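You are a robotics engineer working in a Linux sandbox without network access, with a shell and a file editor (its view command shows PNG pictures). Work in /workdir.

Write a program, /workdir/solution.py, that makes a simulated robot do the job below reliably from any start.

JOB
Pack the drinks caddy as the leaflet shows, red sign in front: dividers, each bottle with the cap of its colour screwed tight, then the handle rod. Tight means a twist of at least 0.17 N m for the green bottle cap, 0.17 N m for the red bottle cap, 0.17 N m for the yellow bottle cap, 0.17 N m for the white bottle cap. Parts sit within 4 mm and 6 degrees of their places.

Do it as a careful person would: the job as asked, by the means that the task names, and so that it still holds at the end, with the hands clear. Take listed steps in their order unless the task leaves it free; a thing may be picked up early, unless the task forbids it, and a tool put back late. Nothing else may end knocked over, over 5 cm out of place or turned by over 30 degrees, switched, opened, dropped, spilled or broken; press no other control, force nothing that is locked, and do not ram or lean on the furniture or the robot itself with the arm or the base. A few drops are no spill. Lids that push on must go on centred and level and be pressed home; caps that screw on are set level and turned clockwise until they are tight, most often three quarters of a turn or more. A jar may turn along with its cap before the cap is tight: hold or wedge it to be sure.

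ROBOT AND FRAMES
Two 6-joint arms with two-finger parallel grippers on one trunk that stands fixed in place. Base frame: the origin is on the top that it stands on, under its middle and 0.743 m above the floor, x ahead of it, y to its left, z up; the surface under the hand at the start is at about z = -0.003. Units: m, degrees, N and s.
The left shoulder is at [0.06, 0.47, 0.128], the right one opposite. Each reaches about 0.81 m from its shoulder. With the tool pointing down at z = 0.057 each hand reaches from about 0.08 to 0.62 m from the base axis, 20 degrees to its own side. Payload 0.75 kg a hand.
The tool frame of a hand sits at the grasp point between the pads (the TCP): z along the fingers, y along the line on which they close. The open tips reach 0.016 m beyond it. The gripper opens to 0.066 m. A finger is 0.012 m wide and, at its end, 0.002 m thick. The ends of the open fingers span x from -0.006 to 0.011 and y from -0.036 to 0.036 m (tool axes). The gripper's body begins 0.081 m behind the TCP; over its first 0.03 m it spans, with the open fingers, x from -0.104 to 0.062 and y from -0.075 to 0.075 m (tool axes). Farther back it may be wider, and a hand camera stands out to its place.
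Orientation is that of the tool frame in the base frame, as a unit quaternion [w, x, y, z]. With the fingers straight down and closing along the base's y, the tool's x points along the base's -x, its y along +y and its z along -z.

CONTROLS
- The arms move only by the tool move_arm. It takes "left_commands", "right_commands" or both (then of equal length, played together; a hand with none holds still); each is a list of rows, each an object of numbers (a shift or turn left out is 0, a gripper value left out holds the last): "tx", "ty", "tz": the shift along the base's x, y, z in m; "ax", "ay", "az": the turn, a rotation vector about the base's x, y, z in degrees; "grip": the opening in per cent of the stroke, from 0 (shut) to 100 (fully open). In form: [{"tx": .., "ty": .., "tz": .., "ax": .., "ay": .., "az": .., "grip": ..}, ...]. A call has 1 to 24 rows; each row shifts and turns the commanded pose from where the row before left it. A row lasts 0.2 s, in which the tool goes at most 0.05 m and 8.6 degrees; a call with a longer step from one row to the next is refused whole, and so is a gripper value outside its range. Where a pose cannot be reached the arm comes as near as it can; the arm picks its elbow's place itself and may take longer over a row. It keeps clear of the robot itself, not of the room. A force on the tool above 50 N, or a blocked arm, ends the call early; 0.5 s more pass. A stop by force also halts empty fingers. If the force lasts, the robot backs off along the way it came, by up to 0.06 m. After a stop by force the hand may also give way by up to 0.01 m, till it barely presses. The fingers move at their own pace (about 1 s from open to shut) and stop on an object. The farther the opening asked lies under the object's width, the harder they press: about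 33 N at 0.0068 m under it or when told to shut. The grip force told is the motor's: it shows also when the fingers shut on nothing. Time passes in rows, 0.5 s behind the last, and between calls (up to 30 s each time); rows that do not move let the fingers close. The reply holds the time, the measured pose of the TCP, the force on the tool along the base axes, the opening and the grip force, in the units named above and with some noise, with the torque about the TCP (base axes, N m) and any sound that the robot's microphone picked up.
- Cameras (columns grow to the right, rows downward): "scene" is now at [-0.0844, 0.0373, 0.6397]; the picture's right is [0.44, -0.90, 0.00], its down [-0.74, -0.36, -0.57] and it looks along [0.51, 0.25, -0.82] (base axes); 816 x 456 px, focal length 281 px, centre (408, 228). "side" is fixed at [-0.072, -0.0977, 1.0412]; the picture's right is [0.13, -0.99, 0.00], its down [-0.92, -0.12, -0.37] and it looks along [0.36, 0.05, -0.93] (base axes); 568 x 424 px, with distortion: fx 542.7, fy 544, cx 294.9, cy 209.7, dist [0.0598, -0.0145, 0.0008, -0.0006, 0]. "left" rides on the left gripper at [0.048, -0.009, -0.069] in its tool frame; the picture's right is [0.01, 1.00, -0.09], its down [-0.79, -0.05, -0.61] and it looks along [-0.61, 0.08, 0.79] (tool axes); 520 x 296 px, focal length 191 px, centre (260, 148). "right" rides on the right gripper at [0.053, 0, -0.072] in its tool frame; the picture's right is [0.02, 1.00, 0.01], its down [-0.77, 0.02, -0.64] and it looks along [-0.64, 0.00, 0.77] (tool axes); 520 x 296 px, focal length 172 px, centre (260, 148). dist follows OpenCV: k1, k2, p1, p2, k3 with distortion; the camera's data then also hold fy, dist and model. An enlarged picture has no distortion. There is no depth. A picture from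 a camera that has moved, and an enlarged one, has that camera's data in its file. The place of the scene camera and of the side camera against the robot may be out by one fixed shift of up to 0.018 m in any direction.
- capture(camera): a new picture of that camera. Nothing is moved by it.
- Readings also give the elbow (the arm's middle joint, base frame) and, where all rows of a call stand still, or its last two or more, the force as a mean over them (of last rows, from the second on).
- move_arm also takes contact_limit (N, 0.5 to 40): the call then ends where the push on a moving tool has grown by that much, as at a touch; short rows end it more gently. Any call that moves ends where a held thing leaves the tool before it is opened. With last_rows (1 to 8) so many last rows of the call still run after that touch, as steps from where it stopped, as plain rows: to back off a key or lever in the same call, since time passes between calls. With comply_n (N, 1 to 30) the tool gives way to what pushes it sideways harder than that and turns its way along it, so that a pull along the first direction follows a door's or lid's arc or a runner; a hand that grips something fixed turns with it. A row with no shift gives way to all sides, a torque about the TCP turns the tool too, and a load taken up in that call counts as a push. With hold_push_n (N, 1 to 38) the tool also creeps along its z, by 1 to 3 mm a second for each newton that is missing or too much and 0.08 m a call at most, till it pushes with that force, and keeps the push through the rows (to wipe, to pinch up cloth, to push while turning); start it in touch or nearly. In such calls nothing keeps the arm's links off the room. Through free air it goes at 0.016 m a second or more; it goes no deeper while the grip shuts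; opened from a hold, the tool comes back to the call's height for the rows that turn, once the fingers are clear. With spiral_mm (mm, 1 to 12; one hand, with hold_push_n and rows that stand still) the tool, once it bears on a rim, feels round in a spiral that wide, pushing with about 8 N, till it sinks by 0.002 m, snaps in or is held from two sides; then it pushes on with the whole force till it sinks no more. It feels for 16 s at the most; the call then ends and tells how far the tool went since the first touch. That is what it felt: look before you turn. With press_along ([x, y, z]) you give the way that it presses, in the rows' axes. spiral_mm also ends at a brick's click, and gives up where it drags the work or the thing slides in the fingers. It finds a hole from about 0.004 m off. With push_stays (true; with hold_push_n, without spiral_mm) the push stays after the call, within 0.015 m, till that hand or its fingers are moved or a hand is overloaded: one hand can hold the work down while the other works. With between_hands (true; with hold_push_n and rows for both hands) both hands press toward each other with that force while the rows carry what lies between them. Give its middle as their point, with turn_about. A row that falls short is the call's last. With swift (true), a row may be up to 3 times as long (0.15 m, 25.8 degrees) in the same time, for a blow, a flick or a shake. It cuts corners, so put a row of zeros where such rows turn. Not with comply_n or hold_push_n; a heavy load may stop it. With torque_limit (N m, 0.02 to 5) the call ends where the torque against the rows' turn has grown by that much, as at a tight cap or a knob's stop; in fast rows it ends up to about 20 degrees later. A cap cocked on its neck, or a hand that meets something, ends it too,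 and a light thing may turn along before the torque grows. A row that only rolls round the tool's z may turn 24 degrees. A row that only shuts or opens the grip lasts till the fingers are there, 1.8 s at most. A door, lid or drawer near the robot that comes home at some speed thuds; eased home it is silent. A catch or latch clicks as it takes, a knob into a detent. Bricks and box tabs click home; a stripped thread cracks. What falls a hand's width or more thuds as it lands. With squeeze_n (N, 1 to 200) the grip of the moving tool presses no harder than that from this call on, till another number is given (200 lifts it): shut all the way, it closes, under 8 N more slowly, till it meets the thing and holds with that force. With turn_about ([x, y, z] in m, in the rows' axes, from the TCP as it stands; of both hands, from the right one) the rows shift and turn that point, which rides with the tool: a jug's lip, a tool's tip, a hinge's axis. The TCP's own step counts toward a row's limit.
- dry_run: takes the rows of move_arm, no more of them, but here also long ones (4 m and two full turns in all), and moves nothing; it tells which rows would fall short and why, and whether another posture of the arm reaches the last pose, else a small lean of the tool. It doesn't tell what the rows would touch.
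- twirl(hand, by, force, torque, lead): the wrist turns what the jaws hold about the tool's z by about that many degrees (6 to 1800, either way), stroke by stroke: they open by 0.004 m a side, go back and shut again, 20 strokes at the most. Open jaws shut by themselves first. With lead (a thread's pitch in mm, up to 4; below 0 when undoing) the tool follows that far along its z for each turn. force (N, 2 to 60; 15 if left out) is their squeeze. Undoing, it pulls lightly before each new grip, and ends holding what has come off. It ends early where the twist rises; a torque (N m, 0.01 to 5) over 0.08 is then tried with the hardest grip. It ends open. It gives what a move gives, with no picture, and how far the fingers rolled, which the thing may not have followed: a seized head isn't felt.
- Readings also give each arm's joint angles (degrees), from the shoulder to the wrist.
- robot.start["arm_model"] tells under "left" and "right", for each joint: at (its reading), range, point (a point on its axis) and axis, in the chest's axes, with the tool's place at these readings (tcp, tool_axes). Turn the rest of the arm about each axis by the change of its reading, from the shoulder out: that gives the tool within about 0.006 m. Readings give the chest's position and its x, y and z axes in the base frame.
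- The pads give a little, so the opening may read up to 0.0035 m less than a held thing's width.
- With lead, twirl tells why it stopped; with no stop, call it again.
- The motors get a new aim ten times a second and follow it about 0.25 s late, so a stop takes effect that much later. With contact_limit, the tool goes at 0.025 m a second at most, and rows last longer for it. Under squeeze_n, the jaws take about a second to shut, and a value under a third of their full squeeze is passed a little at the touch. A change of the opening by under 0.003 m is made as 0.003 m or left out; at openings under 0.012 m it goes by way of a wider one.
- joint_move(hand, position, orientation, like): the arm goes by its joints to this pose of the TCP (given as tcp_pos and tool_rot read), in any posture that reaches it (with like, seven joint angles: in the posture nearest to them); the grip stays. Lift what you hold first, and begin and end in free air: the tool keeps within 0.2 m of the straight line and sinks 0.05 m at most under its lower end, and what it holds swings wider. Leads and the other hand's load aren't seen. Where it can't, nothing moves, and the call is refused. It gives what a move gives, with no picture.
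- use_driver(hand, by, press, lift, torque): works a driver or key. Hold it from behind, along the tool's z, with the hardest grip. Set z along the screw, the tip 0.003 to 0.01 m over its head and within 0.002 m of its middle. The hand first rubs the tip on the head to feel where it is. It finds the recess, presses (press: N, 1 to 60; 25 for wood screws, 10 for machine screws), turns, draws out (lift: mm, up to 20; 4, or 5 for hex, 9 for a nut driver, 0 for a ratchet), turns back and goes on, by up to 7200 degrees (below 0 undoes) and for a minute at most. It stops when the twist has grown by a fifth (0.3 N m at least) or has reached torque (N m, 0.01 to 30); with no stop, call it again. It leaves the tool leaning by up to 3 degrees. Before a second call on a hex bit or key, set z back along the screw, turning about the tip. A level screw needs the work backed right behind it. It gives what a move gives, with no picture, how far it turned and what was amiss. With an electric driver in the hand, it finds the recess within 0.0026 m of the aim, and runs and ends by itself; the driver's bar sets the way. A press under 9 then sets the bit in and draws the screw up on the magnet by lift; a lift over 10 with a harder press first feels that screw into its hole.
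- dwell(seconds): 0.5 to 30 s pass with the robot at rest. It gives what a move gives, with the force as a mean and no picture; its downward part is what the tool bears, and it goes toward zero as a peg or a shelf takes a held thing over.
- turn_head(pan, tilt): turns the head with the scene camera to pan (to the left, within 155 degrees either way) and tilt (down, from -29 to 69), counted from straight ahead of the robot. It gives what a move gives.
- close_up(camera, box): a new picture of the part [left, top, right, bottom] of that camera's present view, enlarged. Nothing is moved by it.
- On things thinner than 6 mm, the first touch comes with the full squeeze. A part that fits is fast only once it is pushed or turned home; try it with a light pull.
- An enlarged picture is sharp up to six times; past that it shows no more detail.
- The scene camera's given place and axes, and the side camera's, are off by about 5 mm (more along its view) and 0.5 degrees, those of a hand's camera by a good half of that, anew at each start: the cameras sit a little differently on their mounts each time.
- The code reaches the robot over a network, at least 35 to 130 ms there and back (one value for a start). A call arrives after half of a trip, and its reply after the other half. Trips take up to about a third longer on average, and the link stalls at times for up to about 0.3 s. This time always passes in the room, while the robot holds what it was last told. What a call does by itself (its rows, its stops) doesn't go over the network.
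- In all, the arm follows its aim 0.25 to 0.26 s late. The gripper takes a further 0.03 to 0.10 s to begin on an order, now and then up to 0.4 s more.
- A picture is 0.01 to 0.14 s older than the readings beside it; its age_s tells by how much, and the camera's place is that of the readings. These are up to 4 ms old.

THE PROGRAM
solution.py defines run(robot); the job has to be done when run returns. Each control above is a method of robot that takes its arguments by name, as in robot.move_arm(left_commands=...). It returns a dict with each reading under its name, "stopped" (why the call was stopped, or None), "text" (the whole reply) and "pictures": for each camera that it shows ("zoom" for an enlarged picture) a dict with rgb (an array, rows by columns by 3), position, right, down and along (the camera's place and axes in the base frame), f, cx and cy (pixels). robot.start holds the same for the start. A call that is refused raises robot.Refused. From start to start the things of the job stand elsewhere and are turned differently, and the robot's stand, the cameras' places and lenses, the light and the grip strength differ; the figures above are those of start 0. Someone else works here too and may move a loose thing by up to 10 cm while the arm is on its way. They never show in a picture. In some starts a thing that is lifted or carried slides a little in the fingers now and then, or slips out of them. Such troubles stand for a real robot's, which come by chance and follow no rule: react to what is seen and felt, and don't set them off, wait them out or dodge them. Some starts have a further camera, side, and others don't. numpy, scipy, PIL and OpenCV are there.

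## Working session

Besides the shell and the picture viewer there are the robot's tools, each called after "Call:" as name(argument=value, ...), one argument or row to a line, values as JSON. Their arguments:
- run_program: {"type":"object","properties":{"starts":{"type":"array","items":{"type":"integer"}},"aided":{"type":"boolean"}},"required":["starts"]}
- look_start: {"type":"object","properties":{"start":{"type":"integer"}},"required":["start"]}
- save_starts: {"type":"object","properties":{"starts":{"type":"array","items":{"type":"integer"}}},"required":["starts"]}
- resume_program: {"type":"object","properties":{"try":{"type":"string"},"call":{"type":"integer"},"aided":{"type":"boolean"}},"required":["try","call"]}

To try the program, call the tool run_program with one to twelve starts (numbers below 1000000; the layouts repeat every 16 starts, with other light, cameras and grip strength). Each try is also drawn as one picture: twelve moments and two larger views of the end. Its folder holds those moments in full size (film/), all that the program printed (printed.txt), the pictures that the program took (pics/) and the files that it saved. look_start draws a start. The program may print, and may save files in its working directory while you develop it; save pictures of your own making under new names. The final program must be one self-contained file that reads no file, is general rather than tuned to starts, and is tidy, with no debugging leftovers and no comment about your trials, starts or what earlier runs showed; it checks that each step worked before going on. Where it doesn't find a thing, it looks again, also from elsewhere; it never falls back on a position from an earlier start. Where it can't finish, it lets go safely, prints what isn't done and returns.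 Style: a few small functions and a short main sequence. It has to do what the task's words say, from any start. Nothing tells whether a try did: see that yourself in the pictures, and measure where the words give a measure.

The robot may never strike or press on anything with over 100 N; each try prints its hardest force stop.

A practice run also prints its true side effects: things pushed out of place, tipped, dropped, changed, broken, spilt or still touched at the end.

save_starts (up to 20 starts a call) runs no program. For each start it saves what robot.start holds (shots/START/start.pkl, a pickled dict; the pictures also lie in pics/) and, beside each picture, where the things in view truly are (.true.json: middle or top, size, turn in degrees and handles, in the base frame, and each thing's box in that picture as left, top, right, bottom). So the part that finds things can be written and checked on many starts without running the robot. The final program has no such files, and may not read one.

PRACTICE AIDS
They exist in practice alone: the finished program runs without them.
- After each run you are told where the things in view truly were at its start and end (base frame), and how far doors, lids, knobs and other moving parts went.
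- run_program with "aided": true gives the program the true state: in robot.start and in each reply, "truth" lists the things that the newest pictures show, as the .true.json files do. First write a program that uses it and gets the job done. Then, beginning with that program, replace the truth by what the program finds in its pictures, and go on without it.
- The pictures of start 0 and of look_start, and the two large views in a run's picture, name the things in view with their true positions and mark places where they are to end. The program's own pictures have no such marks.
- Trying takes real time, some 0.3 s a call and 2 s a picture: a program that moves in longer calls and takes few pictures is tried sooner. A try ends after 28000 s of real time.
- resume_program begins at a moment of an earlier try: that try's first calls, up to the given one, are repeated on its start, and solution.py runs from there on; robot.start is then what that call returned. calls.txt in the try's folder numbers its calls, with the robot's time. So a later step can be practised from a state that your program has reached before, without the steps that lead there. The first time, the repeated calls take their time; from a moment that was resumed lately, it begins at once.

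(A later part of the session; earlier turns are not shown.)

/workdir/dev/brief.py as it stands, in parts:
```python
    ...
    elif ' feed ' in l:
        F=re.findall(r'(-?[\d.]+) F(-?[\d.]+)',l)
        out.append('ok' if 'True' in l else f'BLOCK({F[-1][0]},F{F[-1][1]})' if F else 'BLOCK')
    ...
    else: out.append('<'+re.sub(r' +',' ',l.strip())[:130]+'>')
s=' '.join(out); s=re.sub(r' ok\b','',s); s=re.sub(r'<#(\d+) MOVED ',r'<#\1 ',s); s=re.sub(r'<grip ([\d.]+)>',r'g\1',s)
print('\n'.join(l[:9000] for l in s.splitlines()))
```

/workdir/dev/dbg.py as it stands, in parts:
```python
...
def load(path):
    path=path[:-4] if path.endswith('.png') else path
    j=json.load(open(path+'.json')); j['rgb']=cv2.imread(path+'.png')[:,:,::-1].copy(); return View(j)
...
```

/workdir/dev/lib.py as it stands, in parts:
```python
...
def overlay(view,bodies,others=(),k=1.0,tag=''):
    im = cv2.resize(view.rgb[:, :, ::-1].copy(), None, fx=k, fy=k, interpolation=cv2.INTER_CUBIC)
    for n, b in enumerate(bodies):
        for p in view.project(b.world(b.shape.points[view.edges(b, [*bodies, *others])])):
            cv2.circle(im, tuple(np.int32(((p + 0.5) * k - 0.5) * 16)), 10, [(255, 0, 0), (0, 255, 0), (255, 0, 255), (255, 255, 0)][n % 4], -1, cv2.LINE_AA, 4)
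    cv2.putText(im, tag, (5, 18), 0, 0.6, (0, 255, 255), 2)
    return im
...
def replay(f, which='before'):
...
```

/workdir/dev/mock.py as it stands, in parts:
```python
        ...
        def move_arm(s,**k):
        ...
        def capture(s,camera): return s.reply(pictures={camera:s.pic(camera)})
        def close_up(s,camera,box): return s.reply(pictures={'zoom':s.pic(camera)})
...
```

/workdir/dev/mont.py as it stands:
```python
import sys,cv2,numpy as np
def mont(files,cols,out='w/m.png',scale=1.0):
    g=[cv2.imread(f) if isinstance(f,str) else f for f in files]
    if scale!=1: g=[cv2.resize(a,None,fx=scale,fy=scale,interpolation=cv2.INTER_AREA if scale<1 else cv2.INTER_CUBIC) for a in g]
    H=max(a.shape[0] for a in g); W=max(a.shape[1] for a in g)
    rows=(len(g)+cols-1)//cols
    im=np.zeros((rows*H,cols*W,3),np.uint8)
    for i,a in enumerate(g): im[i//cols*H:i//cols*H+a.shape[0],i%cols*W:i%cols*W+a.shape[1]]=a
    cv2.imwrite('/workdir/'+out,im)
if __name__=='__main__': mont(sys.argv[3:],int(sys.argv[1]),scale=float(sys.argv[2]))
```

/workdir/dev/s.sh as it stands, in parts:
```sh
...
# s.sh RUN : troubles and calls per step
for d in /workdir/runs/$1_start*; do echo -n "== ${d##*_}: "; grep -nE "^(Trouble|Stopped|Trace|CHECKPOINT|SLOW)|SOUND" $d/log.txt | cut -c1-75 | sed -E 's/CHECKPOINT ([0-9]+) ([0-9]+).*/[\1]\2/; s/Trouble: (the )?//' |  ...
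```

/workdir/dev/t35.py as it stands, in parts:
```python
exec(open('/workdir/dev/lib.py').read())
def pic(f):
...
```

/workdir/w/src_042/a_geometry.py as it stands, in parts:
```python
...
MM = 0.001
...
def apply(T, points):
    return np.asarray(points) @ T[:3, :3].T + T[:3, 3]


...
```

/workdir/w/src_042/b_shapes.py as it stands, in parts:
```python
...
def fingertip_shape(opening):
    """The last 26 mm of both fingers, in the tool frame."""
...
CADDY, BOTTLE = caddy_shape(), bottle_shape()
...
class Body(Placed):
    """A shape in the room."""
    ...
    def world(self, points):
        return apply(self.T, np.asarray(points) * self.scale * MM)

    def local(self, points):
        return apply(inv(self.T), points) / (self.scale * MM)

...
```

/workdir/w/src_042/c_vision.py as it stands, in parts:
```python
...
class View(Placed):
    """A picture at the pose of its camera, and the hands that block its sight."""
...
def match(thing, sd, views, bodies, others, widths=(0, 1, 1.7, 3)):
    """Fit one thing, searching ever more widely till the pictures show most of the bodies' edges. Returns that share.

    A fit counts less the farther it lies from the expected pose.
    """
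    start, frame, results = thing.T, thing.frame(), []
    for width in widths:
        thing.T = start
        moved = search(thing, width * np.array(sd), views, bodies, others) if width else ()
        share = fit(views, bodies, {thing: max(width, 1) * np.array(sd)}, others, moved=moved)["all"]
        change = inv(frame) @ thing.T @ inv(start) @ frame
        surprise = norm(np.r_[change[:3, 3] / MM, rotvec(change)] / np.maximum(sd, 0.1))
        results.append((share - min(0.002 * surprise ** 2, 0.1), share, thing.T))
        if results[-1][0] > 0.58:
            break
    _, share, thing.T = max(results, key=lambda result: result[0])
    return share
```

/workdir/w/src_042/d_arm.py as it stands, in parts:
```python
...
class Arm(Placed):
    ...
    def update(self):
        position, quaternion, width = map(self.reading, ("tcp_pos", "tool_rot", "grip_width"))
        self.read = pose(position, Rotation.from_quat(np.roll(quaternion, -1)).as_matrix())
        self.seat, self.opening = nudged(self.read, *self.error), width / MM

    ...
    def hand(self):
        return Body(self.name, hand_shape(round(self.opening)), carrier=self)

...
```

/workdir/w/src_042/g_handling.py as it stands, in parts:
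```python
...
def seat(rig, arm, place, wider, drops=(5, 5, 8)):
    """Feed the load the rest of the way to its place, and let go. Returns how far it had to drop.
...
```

```bash
cd /workdir && cat src/f_planning.py; python3 dev/mont.py 2 0.8 runs/042_start43/v051* runs/042_start43/v052* runs/042_start43/v054* runs/042_start43/v056* runs/042_start43/v064* runs/042_start43/v068*
```

```text
# ---------------------------------------------------------------- planning

CRASH = 1000
LEAFLET_LEAN = 0.4


def leeway(rig, arm, T):
    """The arm's slack at a pose, or less if the hand is near the table or the leaflet that leans behind the parts."""
    x, _, z = apply(T, [PINCH, *HAND_CORNERS]).T
    return min(arm.slack(T), (z[1:].min() - rig.table - 0.024) / 0.03, (rig.back + LEAFLET_LEAN * z - x).min() / 0.03)


def clearances(rig, T, opening, load=None, ignore=None):
    """The room in mm between each part and a hand at T with its load."""
    tool = Placed(T)
    moving = [Body("", hand_shape(round(opening)), carrier=tool)]
    moving += [Body("", load.shape, load.seat, load.scale, tool)] if load else []
    return np.array([min(body.distance(part) for body in moving) for part in rig.known()
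                     if not part.rides(ignore) and not part.rides(load)] + [ROOMY])


def leg_cost(rig, arm, start, goal, bound=CRASH):
    """The length of a straight move, plus penalties for passing near things or the ends of the arm's range."""
    cost, widest = norm(gap(start, goal)[0]), -np.inf
    for T in arm.line(start, goal, 0.01):
        room = clearances(rig, T, arm.opening, arm.load)
        low = (apply(T, arm.pivot()[:3, 3])[2] - rig.table) / MM - 5
        cost += 0.75 * (np.maximum(1 - np.r_[room, low] / ROOMY, 0) ** 3).sum() + CRASH * (room < np.minimum(widest - 4, 3)).any()
        cost += 10 * max(0.2 - leeway(rig, arm, T), 0) + 1.5 * max(T[0, 3] - 0.45, 0)
        widest = np.maximum(widest, room)
        if cost > bound:
            break
    return cost


def detours(rig, arm, T):
    """Ways (cost, poses) from a pose into the open: up or aside, and from there on toward the arm's own side."""
    sides = ((0, 0), (-0.06, 0), (0.06, 0), (-0.11, 0), (0.11, 0), (0, 0.1 * arm.side))
    ends = [nudged(T, (*side, up)) for up in (0, 0.04, 0.09, 0.14) for side in sides]
    ways = sorted(((leg_cost(rig, arm, T, end), [end]) for end in ends), key=lambda way: way[0])
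    return ways + [(cost + leg_cost(rig, arm, end, far), [end, far]) for cost, (end,) in ways[:8]
                   for far in [nudged(end, (0, 0.18 * arm.side, 0))]]


def travel(rig, arm, goal):
    """Go to a pose by the cheapest way: straight, or by a detour at either end."""
    best, stops = leg_cost(rig, arm, arm.T, goal), []
    if best > norm(gap(arm.T, goal)[0]) + 0.1:
        ways = [(a + b + norm(gap(A[-1], B[-1])[0]), a + b, A, B)
                for (a, A), (b, B) in product(detours(rig, arm, arm.T), detours(rig, arm, goal))]
        for least, ends, A, B in sorted(ways, key=lambda way: way[0]):
            cost = ends + leg_cost(rig, arm, A[-1], B[-1], min(best, CRASH) - ends) if least < 0.9 * best else best
            if cost < best:
                best, stops = cost, A + B[::-1]
    if best > CRASH:
        raise Trouble(f"there is no free way for the {arm.name} hand")
    for T in (*stops, goal):
        if norm(np.r_[arm.miss(T)]) > 12 or T is goal:
            arm.reach(T, 0.02 if arm.load else 0.03)


def grasp(part, point, azimuth, tilt):
    """The pose of the tool, in the part's frame, that pinches one of its points."""
    return part.at(point, rot(0, 0, azimuth) @ rot(0, tilt, 0) @ DOWN) @ pose(-PINCH)


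def ease(rig, arm, T, opening, part):
    """How comfortable a hand pose is: below 0 it is out of reach or collides, 1 is all that can be asked.

    Each grip that has failed there halves it.
    """
    slack = min(leeway(rig, arm, T), arm.slack(raised(T, 0.08)) + 0.1, arm.slack(along(T, -0.06)) + 0.1)
    failures = sum(norm(shift) < 0.01 and norm(turn) < 35 for shift, turn in (gap(F, T) for F in arm.failures))
    return slack if slack < 0 else min(2 * slack, 1, clearances(rig, T, opening, ignore=part).min() / 15) / 2 ** failures


def choose(rig, arms, part, grasps, goals, opening):
    """The best (merit, arm, grasp, goal) to take a part from where it is to one of the goals.

    The first arm is taken if it does well enough.
    """
    options = []
    for arm in arms:
        if any(option[0] > 0.3 for option in options):
            break
        rated = {}
        for hold, bonus in grasps:
            T = part.T @ hold
            here = ease(rig, arm, T, opening, part) + 0.2
            bonus -= 0.0005 * norm(gap(arm.T, T)[1]) + 0.1 * norm(gap(arm.T, T)[0])
            for goal in goals if here > 0 else ():
                key = tuple((goal.T @ hold).round(3).flat)
                there = rated[key] = rated.get(key) or ease(rig, arm, goal.T @ hold, opening - 6, part)
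                options.append((min(here, there) + 0.1 * (here + there) + bonus, arm, hold, goal))
    return max(options, key=lambda option: option[0], default=(-1, None, None, None))
```

View /workdir/w/m.png

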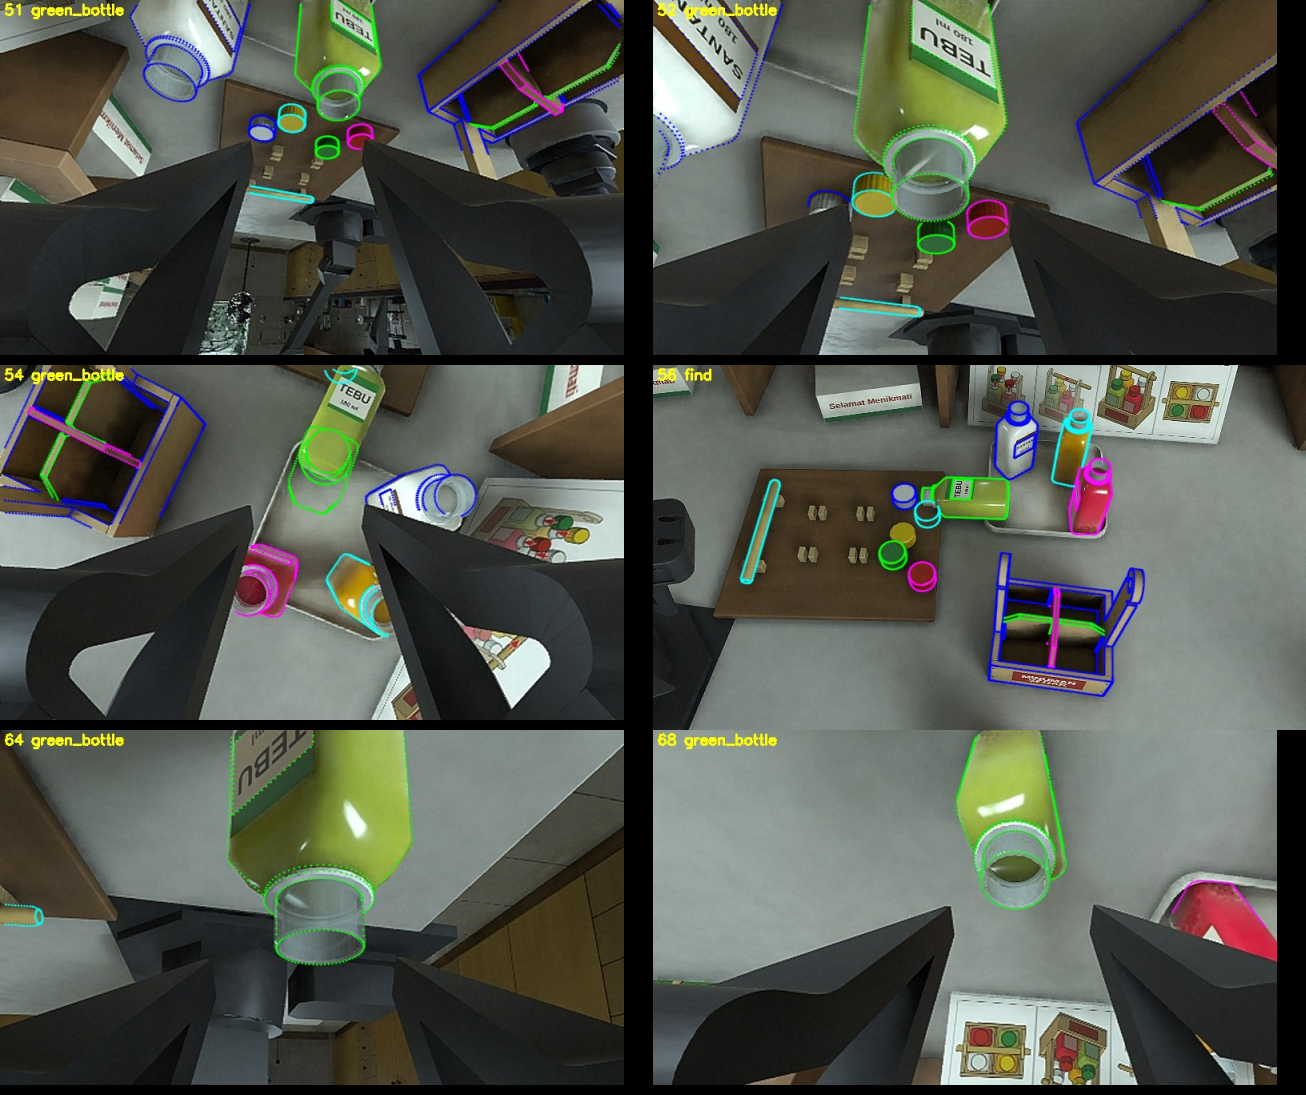

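```bash
cd /workdir && sed -n 95,194p src/b_shapes.py; sed -n '199,216p' runs/042_start43/calls.txt | cut -c1-220; sed -n '279,288p' runs/042_start46/calls.txt | cut -c1-220
```

```text
    solids, marks = [grid((-60.4, 60.4), (-50.7, 50.7), (0, FLOOR))], []
    for e in (-1, 1):
        end = (e * 60.4, e * 69.5)
        solids += [grid((-69.5, 69.5), (e * 50.7, e * 57), (0, WALL_TOP)),
                   grid(end, (-57, 57), (0, WALL_TOP)),
                   grid(end, (-15.5, 15.5), (WALL_TOP, 166.5)),
                   prism(circle(CADDY_TOP - HOLE_Z) + (0, HOLE_Z), 0, *end)]
        marks.append(prism(circle(7.6, 24) + (0, HOLE_Z), 0, *end))
        for rib in ((-5.2, -3.2), (3.2, 5.2)):
            solids += [grid((e * 57.7, e * 60.4), rib, (FLOOR, RIB_TOP)),
                       grid(rib, (e * 48, e * 50.7), (FLOOR, RIB_TOP))]
    return Shape(solids, marks)


def divider_shape(half, slot_on_top):
    top = DIVIDER_TOP
    side = [(half - 2, 0), (half, 4), (half, top - 18), (half - 18, top)]
    side += [(5, top), (3, top - 4), (3, 0)] if slot_on_top else [(3, top), (3, 4), (5, 0)]
    bridge = grid((-3, 3), (-2.5, 2.5), (0, 30) if slot_on_top else (30, top))
    return Shape([prism(np.array(side) * (e, 1), 1, -2.5, 2.5) for e in (-1, 1)] + [bridge])


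def bottle_shape():
    body = np.vstack([prism(rounded(21, 16, 6.5), 2, 0), prism(rounded(25, 20, 6.5), 2, 3, 91.5),
                      prism(circle(15, 16), 2, 107)])
    collar, neck = prism(circle(16.6), 2, 107, 108.7), prism(circle(13), 2, 108.7, NECK_TOP)
    label = grid((-18, 18), (-20.1, 20.1), (51, 79.3))
    return Shape([body, collar, neck], [label], crease=0.3, aliases=[pose(R=rot(0, 0, yaw)) for yaw in range(20, 180, 20)])


def fingertip_shape(opening):
    """The last 26 mm of both fingers, in the tool frame."""
    g = opening / 2
    tips = Shape([np.vstack([grid((-1.3, 8.3), (e * g, e * (g + 1.8)), (16,)),
                             grid((-9.3, 14.2), (e * (g + 1.9), e * (g + 11.5)), (-10,))])
                  for e in (-1, 1)], spacing=1, crease=-1)
    tips.n2[tips.points[:, 2] < -9] = tips.n1[tips.points[:, 2] < -9]
    return tips


@lru_cache(None)
def hand_shape(opening):
    """Fingers, rail, wrist and camera bracket, in the tool frame."""
    g = opening / 2
    sections = ((16, -1.3, 8.3, 0, 2), (-38, -19, 25, 3.5, 24), (-60, -28, 34, 5, 26), (-81, -18, 24, 5, 26))
    fingers = [np.vstack([grid((x0, x1), (e * (g + y0), e * (g + y1)), (z,)) for z, x0, x1, y0, y1 in sections])
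               for e in (-1, 1)]
    boxes = (((-33, 24), (-75, 75), (-110, -81)), ((-38, 24), (-30, 30), (-230, -110)),
             ((-108, -38), (-22, 22), (-158, -111)), ((24, 62), (-10, 10), (-110, -85)))
    return Shape(fingers + [grid(*b) for b in boxes], spacing=200)


CADDY, BOTTLE = caddy_shape(), bottle_shape()
LONG, SHORT = divider_shape(60, True), divider_shape(50, False)
CAP = Shape([prism(circle(17.4), 2, 0, 17.3)])
ROD = Shape([np.vstack([prism(circle(7, 24), 0, 4 - ROD_END, ROD_END - 4),
                        prism(circle(5.2, 24), 0, -ROD_END, ROD_END)])],
            way=(1, 0, 0), tip=(ROD_END, 0, 0), aliases=[pose((x * MM, 0, 0)) for x in range(-27, 28, 3) if x])


class Body(Placed):
    """A shape in the room."""

    def __init__(self, name, shape, seat=np.eye(4), scale=1.0, carrier=None):
        super().__init__(seat, carrier)
        self.name, self.shape, self.scale, self.known = name, shape, scale, False
        self.aliases, self.height, self.disproved = shape.aliases, None, []

    def stand(self, height):
        """Take it to rest upright on its carrier, at that height."""
        self.height, self.seat = height, pose((*self.seat[:2, 3], height), rot(0, 0, heading(self.seat)))

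    def fallen(self):
        return self.shape is not ROD and self.T[2, 2] < 0.9

    def frame(self):
        return pose(self.world(self.shape.middle)) if self.fallen() and not self.carrier else super().frame()

    def world(self, points):
        return apply(self.T, np.asarray(points) * self.scale * MM)

    def local(self, points):
        return apply(inv(self.T), points) / (self.scale * MM)

    def at(self, point, R=np.eye(3)):
        """The seat, on this body, of a frame at one of its points."""
        return pose(np.asarray(point) * self.scale * MM, R)

    def bounds(self, margin=0.0):
        corners = self.shape.corners
        return self.world(grid(*zip(corners.min(0) - margin, corners.max(0) + margin)))

    def distance(self, other):
        """How near another body comes, in mm, up to what counts as roomy."""
        if norm(self.local(other.world(other.shape.middle)) - self.shape.middle) > 1.1 * (self.shape.radius + other.shape.radius) + ROOMY:
            return ROOMY
        return min(self.shape.distance(self.local(other.world(other.shape.points[::3]))),
                   other.shape.distance(other.local(self.world(self.shape.corners))))


199 218.1 s close_up
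200 220.5 s move_arm
201 220.6 s close_up
202 222.0 s move_arm
203 223.0 s move_arm
204 224.1 s move_arm
205 225.1 s move_arm
206 226.1 s move_arm
207 227.2 s move_arm
208 228.2 s move_arm
209 229.0 s move_arm
210 229.8 s move_arm
211 230.8 s move_arm
212 231.6 s move_arm
213 232.4 s move_arm
214 233.8 s move_arm
215 234.8 s move_arm
216 236.4 s move_arm
279 293.0 s move_arm
280 293.1 s close_up
281 294.6 s move_arm
282 295.6 s move_arm
283 299.5 s move_arm
284 300.4 s move_arm
285 303.1 s move_arm
286 308.6 s move_arm
287 309.6 s move_arm
288 311.0 s move_arm
```

View /workdir/runs/042_start46/film.png

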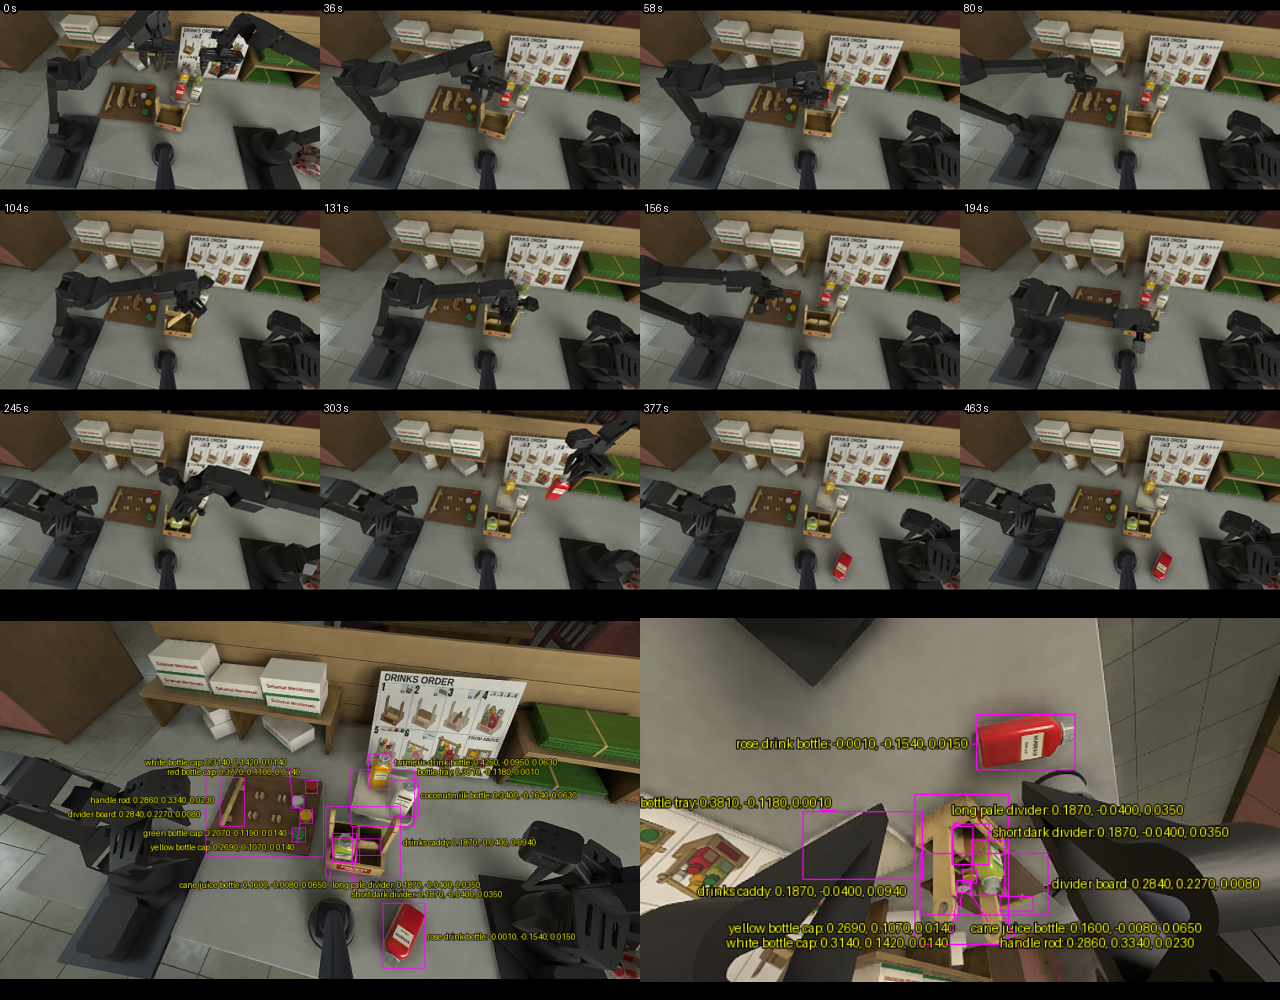

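```bash
cd /workdir && grep -n "NECK_TOP\b" src/b_shapes.py | head -2 && cat > solution.py <<'EOF'
import numpy as np
def tr(r):
    for t in r.get('truth') or []:
        if 'cane' in t['name']: print(t['centre'], t['yaw'], t['tilt'], r['right_tcp_pos'], r['right_tool_rot'], r['right_grip_width'])
def run(robot):
    tr(robot.start)
    tr(robot.capture(camera='right'))
    tr(robot.close_up(camera='right', box=[160,60,360,200]))
    tr(robot.close_up(camera='left', box=[130,60,390,220]))
    tr(robot.close_up(camera='scene', box=[330,120,550,280]))
    for g in (55, 48, 42, 0):
        tr(robot.move_arm(right_commands=[{'grip': g}]))
        tr(robot.close_up(camera='right', box=[160,60,360,200]))
EOF
```

```text
90:DIVIDER_TOP, NECK_TOP, ROD_END = 66.0, 124.0, 83.5
120:    collar, neck = prism(circle(16.6), 2, 107, 108.7), prism(circle(13), 2, 108.7, NECK_TOP)
```

Call:
resume_program(
  try="042_start43",
  call=213,
  aided=true,
)

```text
start 43: the program crashed; ended at 233 s after 1 calls; force stops 0; side effects: none; picture: runs/043_start43/film.png
truly, at the start (base frame, m): drinks caddy middle [0.199, -0.02, 0.095], turned -109.0 degrees; long pale divider middle [0.298, 0.272, 0.041], turned -169.0 degrees; short dark divider middle [0.297, 0.227, 0.041], turned 158.0 degrees; cane juice bottle middle [0.366, 0.001, 0.065], turned -3.0 degrees; rose drink bottle middle [0.37, -0.081, 0.065], turned -175.0 degrees; turmeric drink bottle middle [0.455, -0.053, 0.065], turned -11.0 degrees; coconut milk bottle middle [0.458, 0.03, 0.065], turned 133.0 degrees; handle rod middle [0.281, 0.364, 0.026], turned -173.0 degrees; green bottle cap middle [0.269, 0.177, 0.018], turned -125.0 degrees; red bottle cap middle [0.243, 0.131, 0.018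], turned -35.0 degrees; yellow bottle cap middle [0.342, 0.143, 0.018], turned -44.0 degrees; white bottle cap middle [0.369, 0.182, 0.018], turned 98.0 degrees; divider board middle [0.293, 0.261, 0.012], turned 7.0 degrees; bottle tray middle [0.425, -0.021, 0.006], turned -87.0 degrees; packed snack box middle [0.611, 0.271, 0.233], turned -82.0 degrees; packed snack box middle [0.623, 0.27, 0.174], turned -84.0 degrees
truly, at the end (base frame, m): drinks caddy middle [0.18, -0.042, 0.095], turned -90.0 degrees; long pale divider middle [0.179, -0.042, 0.038], turned 90.0 degrees; short dark divider middle [0.18, -0.042, 0.038], turned 0.0 degrees; cane juice bottle middle [0.366, 0.001, 0.065], turned -3.0 degrees; rose drink bottle middle [0.37, -0.081, 0.065], turned -175.0 degrees; turmeric drink bottle middle [0.455, -0.053, 0.065], turned -11.0 degrees; coconut milk bottle middle [0.458, 0.03, 0.065], turned 133.0 degrees; handle rod middle [0.281, 0.364, 0.026], turned -173.0 degrees; green bottle cap middle [0.269, 0.177, 0.018], turned -125.0 degrees; red bottle cap middle [0.243, 0.131, 0.018], turned -35.0 degrees; yellow bottle cap middle [0.342, 0.143, 0.018], turned -44.0 degrees; white bottle cap middle [0.369, 0.183, 0.018], turned 98.0 degrees; bottle tray middle [0.425, -0.021, 0.006], turned -87.0 degrees; leaflet middle [0.637, -0.085, 0.127], turned -88.0 degrees; divider board middle [0.293, 0.261, 0.012], turned 7.0 degrees; packed snack box middle [0.623, 0.27, 0.174], turned -84.0 degrees
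[0.366, 0.001, 0.065] -3.0 0 [0.3662, -0.0015, 0.1233] [-0.115, 0.843, -0.485, -0.202] 0.0441
Traceback (most recent call last):
  File "solution.py", line 7, in run
    tr(robot.capture(camera='right'))
    ~~^^^^^^^^^^^^^^^^^^^^^^^^^^^^^^^
  File "solution.py", line 4, in tr
    if 'cane' in t['name']: print(t['centre'], t['yaw'], t['tilt'], r['right_tcp_pos'], r['right_tool_rot'], r['right_grip_width'])
                                                                    ~^^^^^^^^^^^^^^^^^
KeyError: 'right_tcp_pos'
```

```bash
cd /workdir && sed -i "s/r\['right_tcp_pos'\], r\['right_tool_rot'\], r\['right_grip_width'\]/r.get('right_tcp_pos'), r.get('right_grip_width')/" solution.py
```

```text
(no output)
```

Call:
resume_program(
  try="042_start43",
  call=213,
  aided=true,
)

```text
start 43: the program ran to its end; ended at 238 s after 12 calls; force stops 0; side effects: bottle cane is still touched; picture: runs/044_start43/film.png
truly, at the start (base frame, m): drinks caddy middle [0.199, -0.02, 0.095], turned -109.0 degrees; long pale divider middle [0.298, 0.272, 0.041], turned -169.0 degrees; short dark divider middle [0.297, 0.227, 0.041], turned 158.0 degrees; cane juice bottle middle [0.366, 0.001, 0.065], turned -3.0 degrees; rose drink bottle middle [0.37, -0.081, 0.065], turned -175.0 degrees; turmeric drink bottle middle [0.455, -0.053, 0.065], turned -11.0 degrees; coconut milk bottle middle [0.458, 0.03, 0.065], turned 133.0 degrees; handle rod middle [0.281, 0.364, 0.026], turned -173.0 degrees; green bottle cap middle [0.269, 0.177, 0.018], turned -125.0 degrees; red bottle cap middle [0.243, 0.131, 0.018], turned -35.0 degrees; yellow bottle cap middle [0.342, 0.143, 0.018], turned -44.0 degrees; white bottle cap middle [0.369,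 0.182, 0.018], turned 98.0 degrees; divider board middle [0.293, 0.261, 0.012], turned 7.0 degrees; bottle tray middle [0.425, -0.021, 0.006], turned -87.0 degrees; packed snack box middle [0.611, 0.271, 0.233], turned -82.0 degrees; packed snack box middle [0.623, 0.27, 0.174], turned -84.0 degrees
truly, at the end (base frame, m): drinks caddy middle [0.18, -0.042, 0.095], turned -90.0 degrees; long pale divider middle [0.179, -0.042, 0.038], turned 90.0 degrees; short dark divider middle [0.18, -0.042, 0.038], turned 0.0 degrees; cane juice bottle middle [0.366, 0.003, 0.065], turned -2.0 degrees; rose drink bottle middle [0.37, -0.081, 0.065], turned -175.0 degrees; turmeric drink bottle middle [0.455, -0.053, 0.065], turned -11.0 degrees; coconut milk bottle middle [0.458, 0.03, 0.065], turned 133.0 degrees; handle rod middle [0.281, 0.364, 0.026], turned -173.0 degrees; green bottle cap middle [0.269, 0.177, 0.018], turned -125.0 degrees; red bottle cap middle [0.243, 0.131, 0.018], turned -35.0 degrees; yellow bottle cap middle [0.342, 0.143, 0.018], turned -44.0 degrees; white bottle cap middle [0.369, 0.183, 0.018], turned 98.0 degrees; bottle tray middle [0.425, -0.021, 0.006], turned -87.0 degrees; leaflet middle [0.637, -0.085, 0.127], turned -88.0 degrees; divider board middle [0.293, 0.261, 0.012], turned 7.0 degrees; packed snack box middle [0.623, 0.27, 0.174], turned -84.0 degrees
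[0.366, 0.001, 0.065] -3.0 0 [0.3662, -0.0015, 0.1233] 0.0441
[0.366, 0.001, 0.065] -3.0 0 None None
[0.366, 0.001, 0.065] -3.0 0 None None
[0.366, 0.001, 0.065] -3.0 0 None None
[0.366, 0.001, 0.065] -3.0 0 None None
[0.366, 0.001, 0.065] -3.0 0 [0.3661, -0.0014, 0.1217] 0.0361
[0.366, 0.001, 0.065] -3.0 0 None None
[0.365, 0.002, 0.065] -2.0 0 [0.3672, -0.0025, 0.1236] 0.0315
[0.365, 0.002, 0.065] -2.0 0 None None
[0.366, 0.002, 0.065] -2.0 0 [0.367, -0.0019, 0.1238] 0.0274
[0.366, 0.002, 0.065] -2.0 0 None None
[0.366, 0.003, 0.065] -2.0 0 [0.3669, -0.002, 0.1239] 0.0258
[0.366, 0.003, 0.065] -2.0 0 None None
```

```bash
cd /workdir && ls runs/044_start43/pics/*.png && python3 dev/mont.py 3 0.8 $(ls runs/044_start43/pics/*zoom*.png)
```

```text
runs/044_start43/pics/245_right.png
runs/044_start43/pics/246_zoom.png
runs/044_start43/pics/247_zoom.png
runs/044_start43/pics/248_zoom.png
runs/044_start43/pics/250_zoom.png
runs/044_start43/pics/252_zoom.png
runs/044_start43/pics/254_zoom.png
runs/044_start43/pics/256_zoom.png
```

View /workdir/w/m.png

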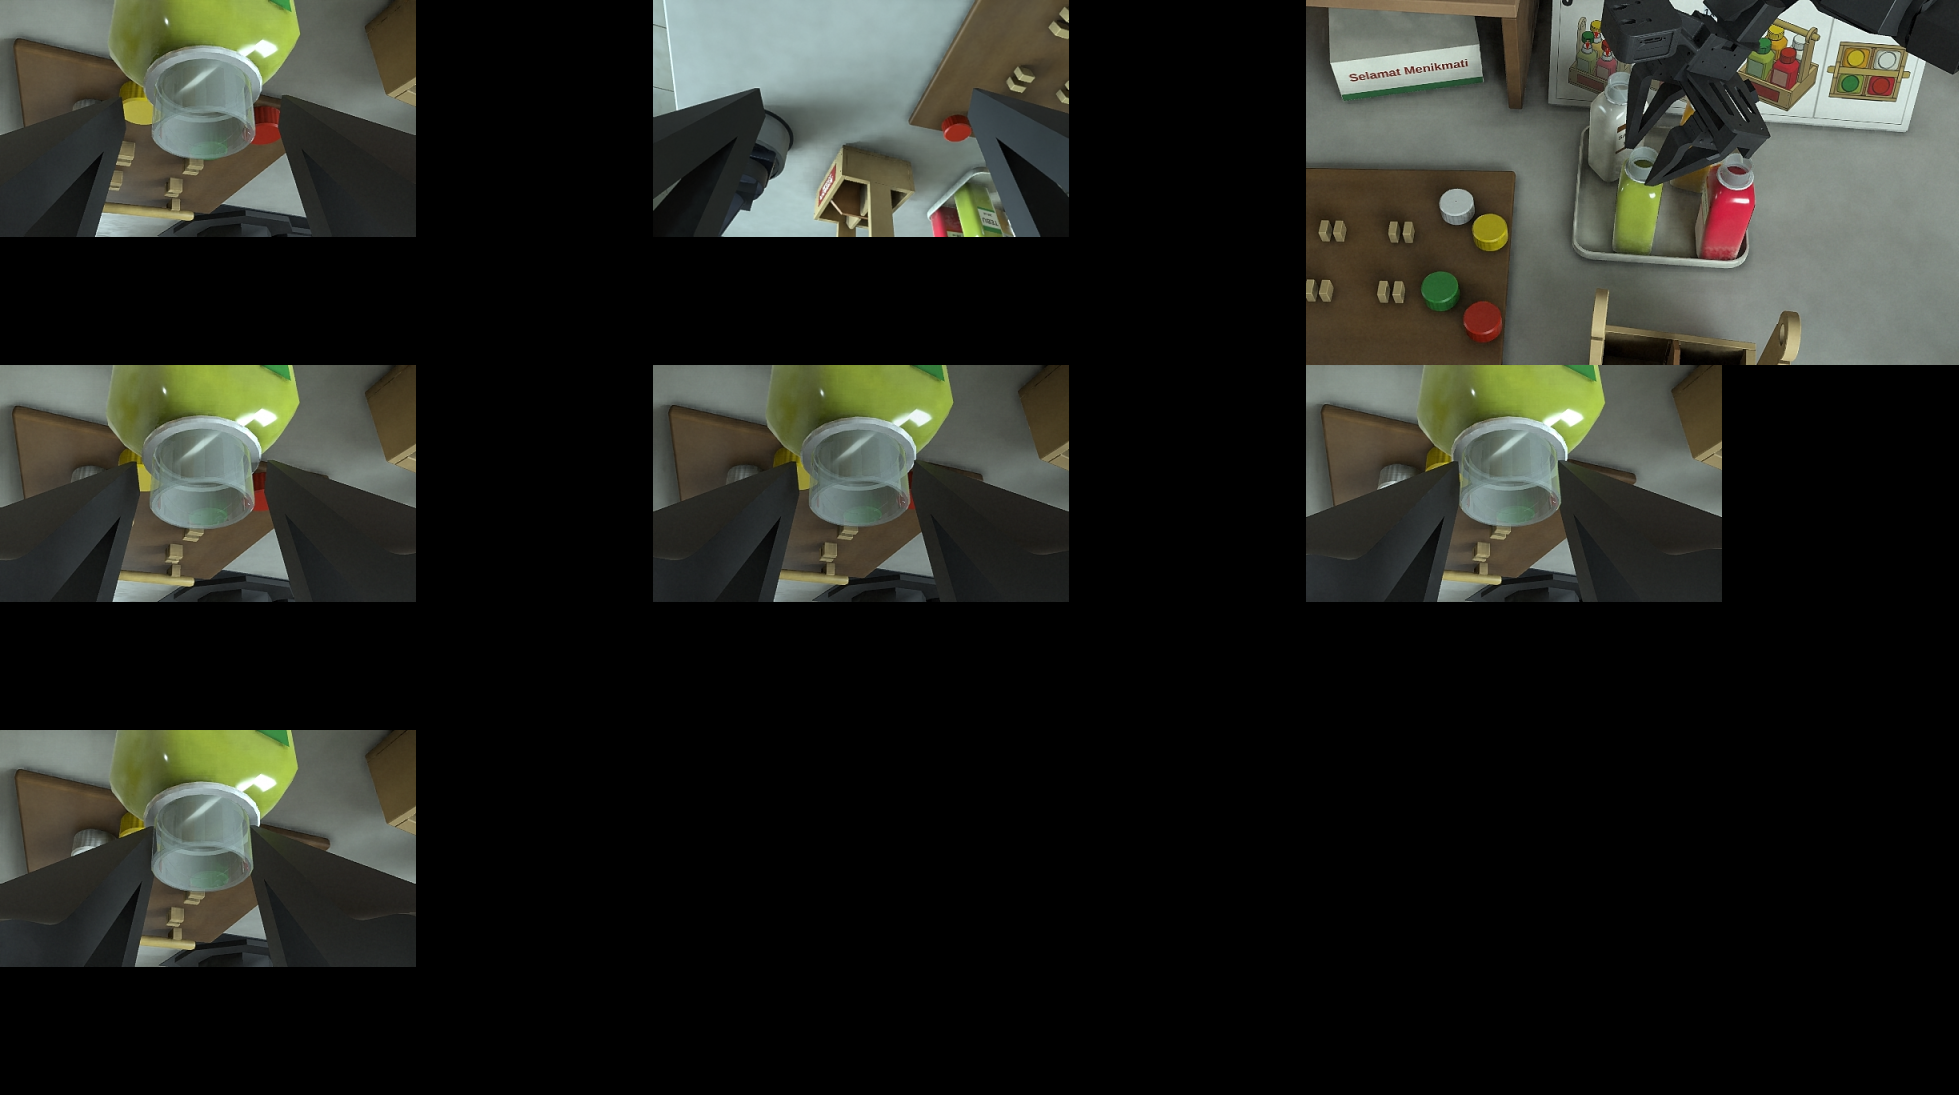

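```bash
cd /workdir && cat > dev/t40.py <<'EOF'
exec(open('/workdir/dev/lib.py').read())
print=say
rig,arm,part,views,d=replay('runs/042_start43/k052.pkl','after')
print('cam seat',arm.camera.seat[:3,3]*1000, 'scale',part.scale)
rig.state.update(right_tcp_pos=[0.3662,-0.0015,0.1233],right_tool_rot=[-0.115,0.843,-0.485,-0.202],right_grip_width=0.0441); arm.update()
ims=[]
for n,w in ((246,44.1),(256,25.8)):
    j=json.load(open(f'runs/044_start43/pics/{n}_zoom.json')); j['rgb']=cv2.imread(f'runs/044_start43/pics/{n}_zoom.png')[:,:,::-1]
    arm.opening=w
    v=View(j,arm.camera,[a.hand() for a in rig.arms])
    print('expected',[apply(inv(arm.T),part.world((0,0,z)))*1000 for z in (124,109)])
    tips=Body('t',fingertip_shape(w),carrier=arm)
    ims.append(overlay(v,[part],k=1.6))
    print(match(part,[3,3,3,.5,.5,3],[v],[part],[],(0,1,2)))
    print('seen',[apply(inv(arm.T),part.world((0,0,z)))*1000 for z in (124,109)])
    v.hands=[]
    ims.append(overlay(v,[part,tips],k=1.6))
cv2.imwrite('w/m.png',np.vstack([np.hstack(ims[:2]),np.hstack(ims[2:])]))
EOF
cd /workdir && python3 dev/t40.py; rm -f log.txt
```

```text
Traceback (most recent call last):
  File "/workdir/dev/t40.py", line 2, in <module>
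    print=say
          ^^^
NameError: name 'say' is not defined
```

View /workdir/w/m.png

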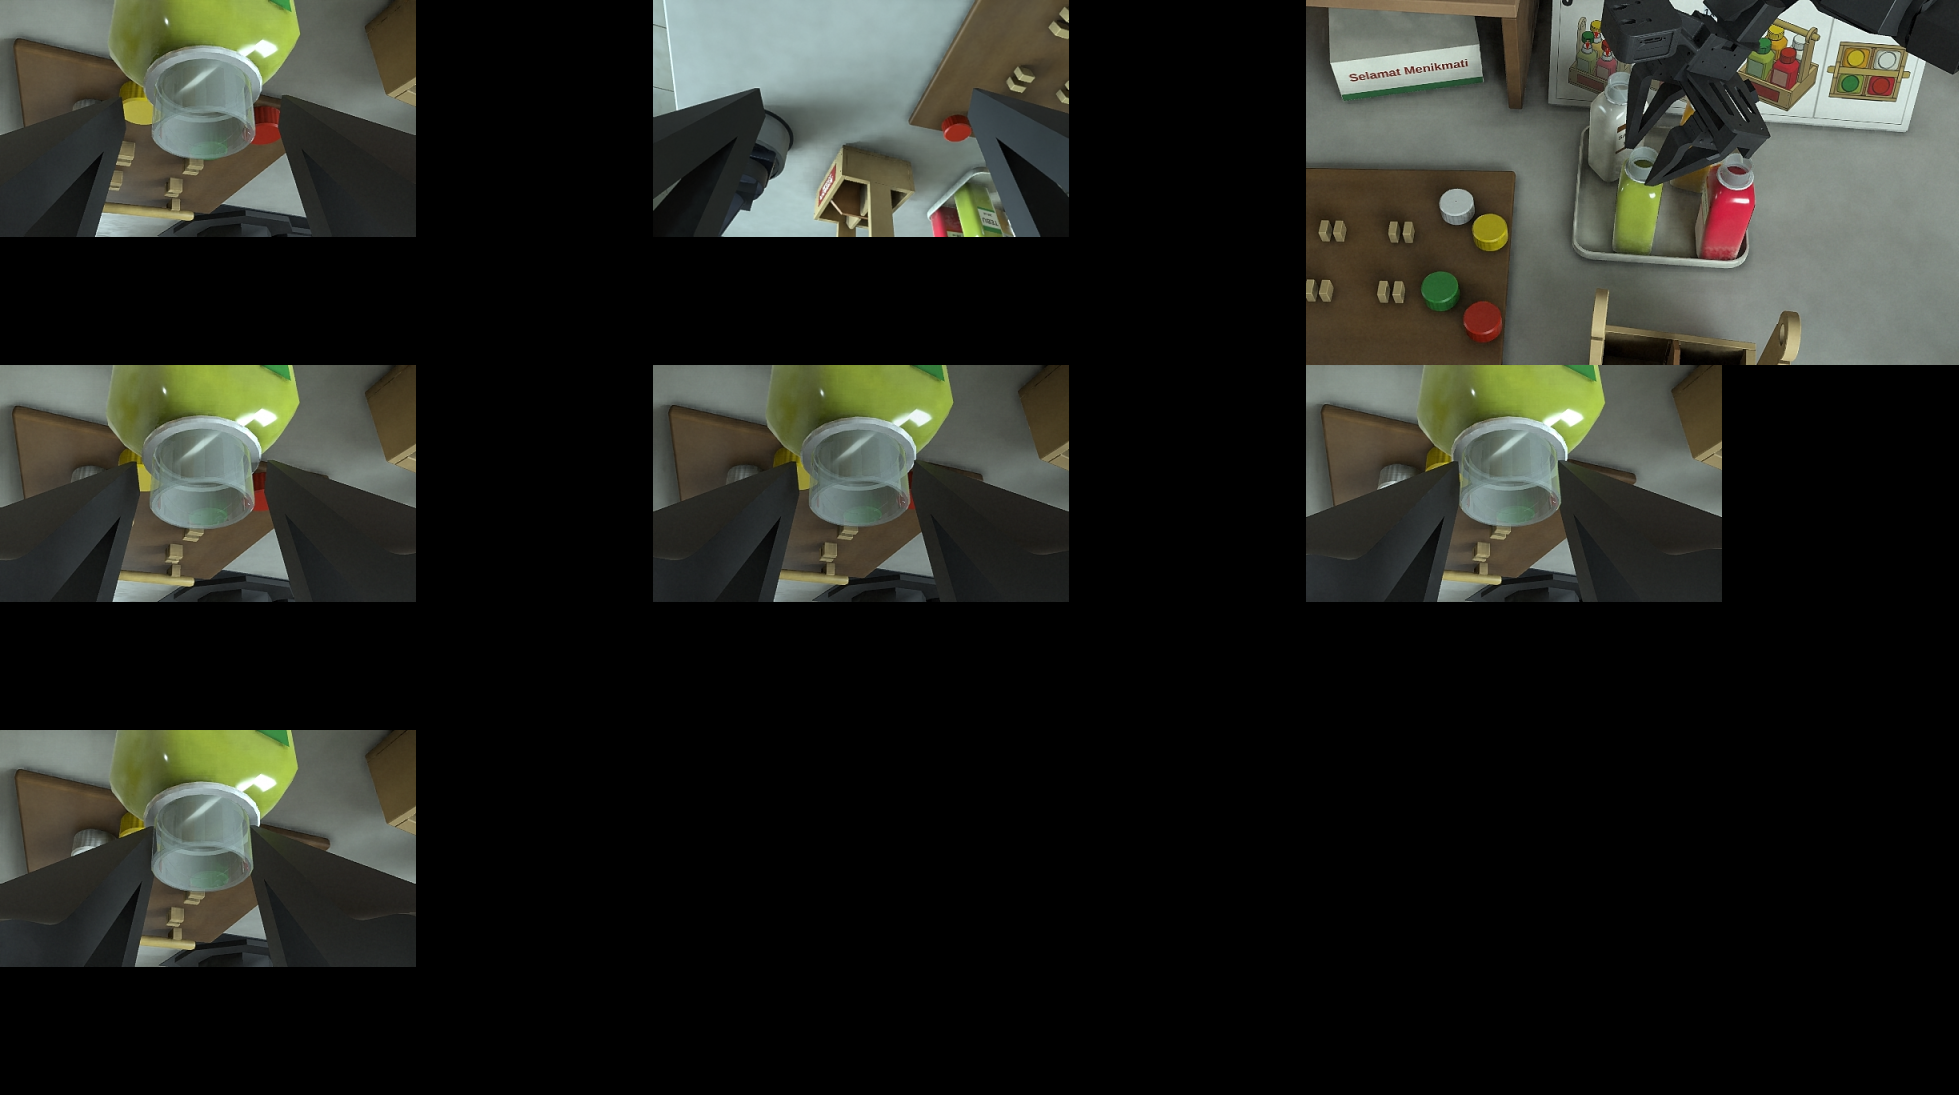

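```bash
cd /workdir && sed -i '/^print=say/d' dev/t40.py && python3 dev/t40.py && python3 -c "
import cv2; im=cv2.imread('w/m.png'); cv2.imwrite('w/m.png',cv2.resize(im,None,fx=.7,fy=.7,interpolation=cv2.INTER_AREA))"
```

```text
cam seat [ 47.41  -0.17 -73.51] scale 0.9929761508163851
expected [array([ 1.61, -0.32,  4.48]), array([ 9.06, -0.36, 17.37])]
0.49209158773051487
seen [array([0.96, 0.03, 6.01]), array([ 8.54,  0.17, 18.83])]
expected [array([0.96, 0.03, 6.01]), array([ 8.54,  0.17, 18.83])]
0.5135957010331916
seen [array([-1.08, -0.35,  7.46]), array([ 6.59, -0.12, 20.23])]
```

View /workdir/w/m.png

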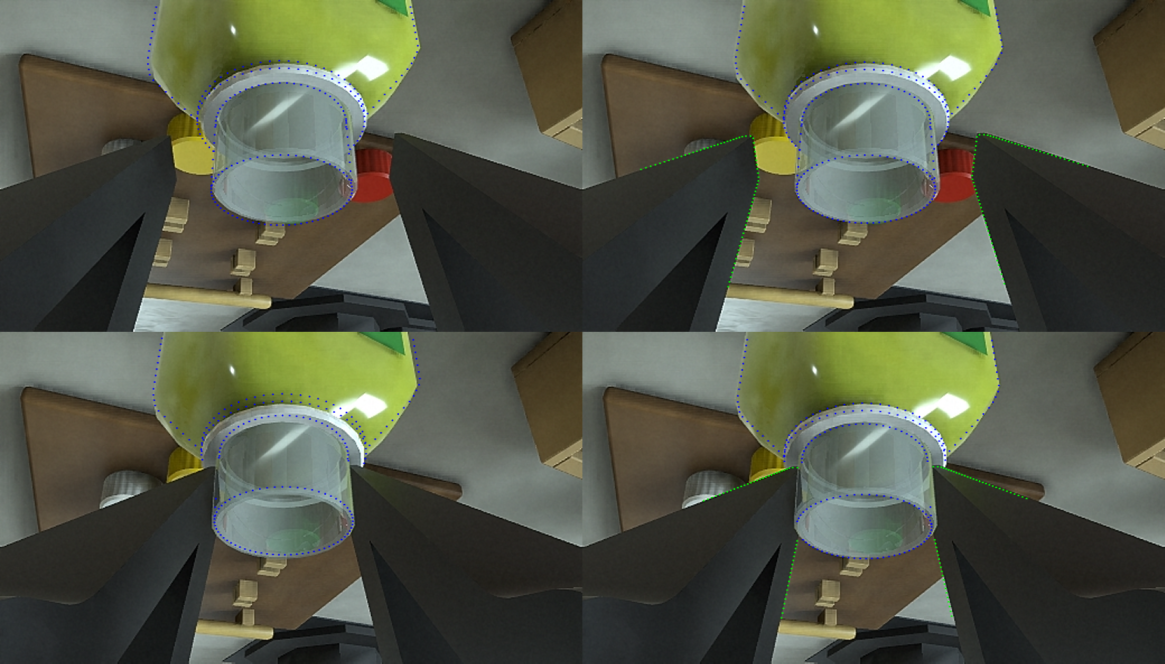

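```bash
cd /workdir && cat > dev/t41.py <<'EOF'
exec(open('/workdir/dev/lib.py').read())
import re
rows=[]
for run in sorted(glob.glob('runs/03[467]_*')+glob.glob('runs/04[02]_*')):
    L=open(run+'/log.txt').read().splitlines(); pend=None
    for i,l in enumerate(L):
        m=re.match(r'grip ([\d.]+)',l)
        if m and 22<float(m[1])<31:
            pend=float(m[1]); p=L[i-1]
            z=float(re.findall(r'-?[\d.]+',p.split(']')[0])[-1]) if p.startswith('settle') else float(p.split('|')[-1].split()[-0].split(',')[2]) if '|' in p else np.nan
        m=re.match(r'#\d+ v(\d+) look .* load',l)
        if m and pend:
            try: rig,arm,part,views,d=replay(f'{run}/k{int(m[1]):03d}.pkl','after')
            except Exception as e: pend=None; continue
            b=arm.load
            if b.shape is BOTTLE:
                c=b.local(apply(arm.T,np.array([[-6,0,16],[11,0,16],[2.5,0,16]])*MM))
                rows.append((np.degrees(np.arctan2(-b.seat[0,2],-b.seat[2,2])),c[:2,2].min()-108.7,124-c[2,2],z,pend))
            pend=None
r=np.array(rows)
for t in (-45,-30,-15,0,15,30,45):
    s=r[abs(r[:,0]-t)<7.5]
    if len(s): print(t,len(s),'margin',np.percentile(s[:,1],[0,10,50,90,100]),'overlap',np.percentile(s[:,2],[0,50,100]),'zmiss',np.nanpercentile(s[:,3],[0,10,50,90,100]))
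EOF
python3 dev/t41.py
```

```text
-30 1 margin [-2.86 -2.86 -2.86 -2.86 -2.86] overlap [13.21 13.21 13.21] zmiss [-0.7 -0.7 -0.7 -0.7 -0.7]
-15 27 margin [-0.48  0.46  2.48  6.2  10.53] overlap [ 2.44 10.43 13.64] zmiss [-1.2  -0.52  0.5   2.68  3.  ]
0 1 margin [5.76 5.76 5.76 5.76 5.76] overlap [9.35 9.35 9.35] zmiss [1.3 1.3 1.3 1.3 1.3]
15 47 margin [-0.43  0.84  2.96  5.1   7.52] overlap [ 5.54 10.18 13.52] zmiss [-1.1  -0.5   0.95  2.05  4.7 ]
30 15 margin [0.14 0.66 1.84 3.67 9.95] overlap [ 0.7   8.78 10.67] zmiss [-1.4  -0.54  1.7   2.92  3.1 ]
```

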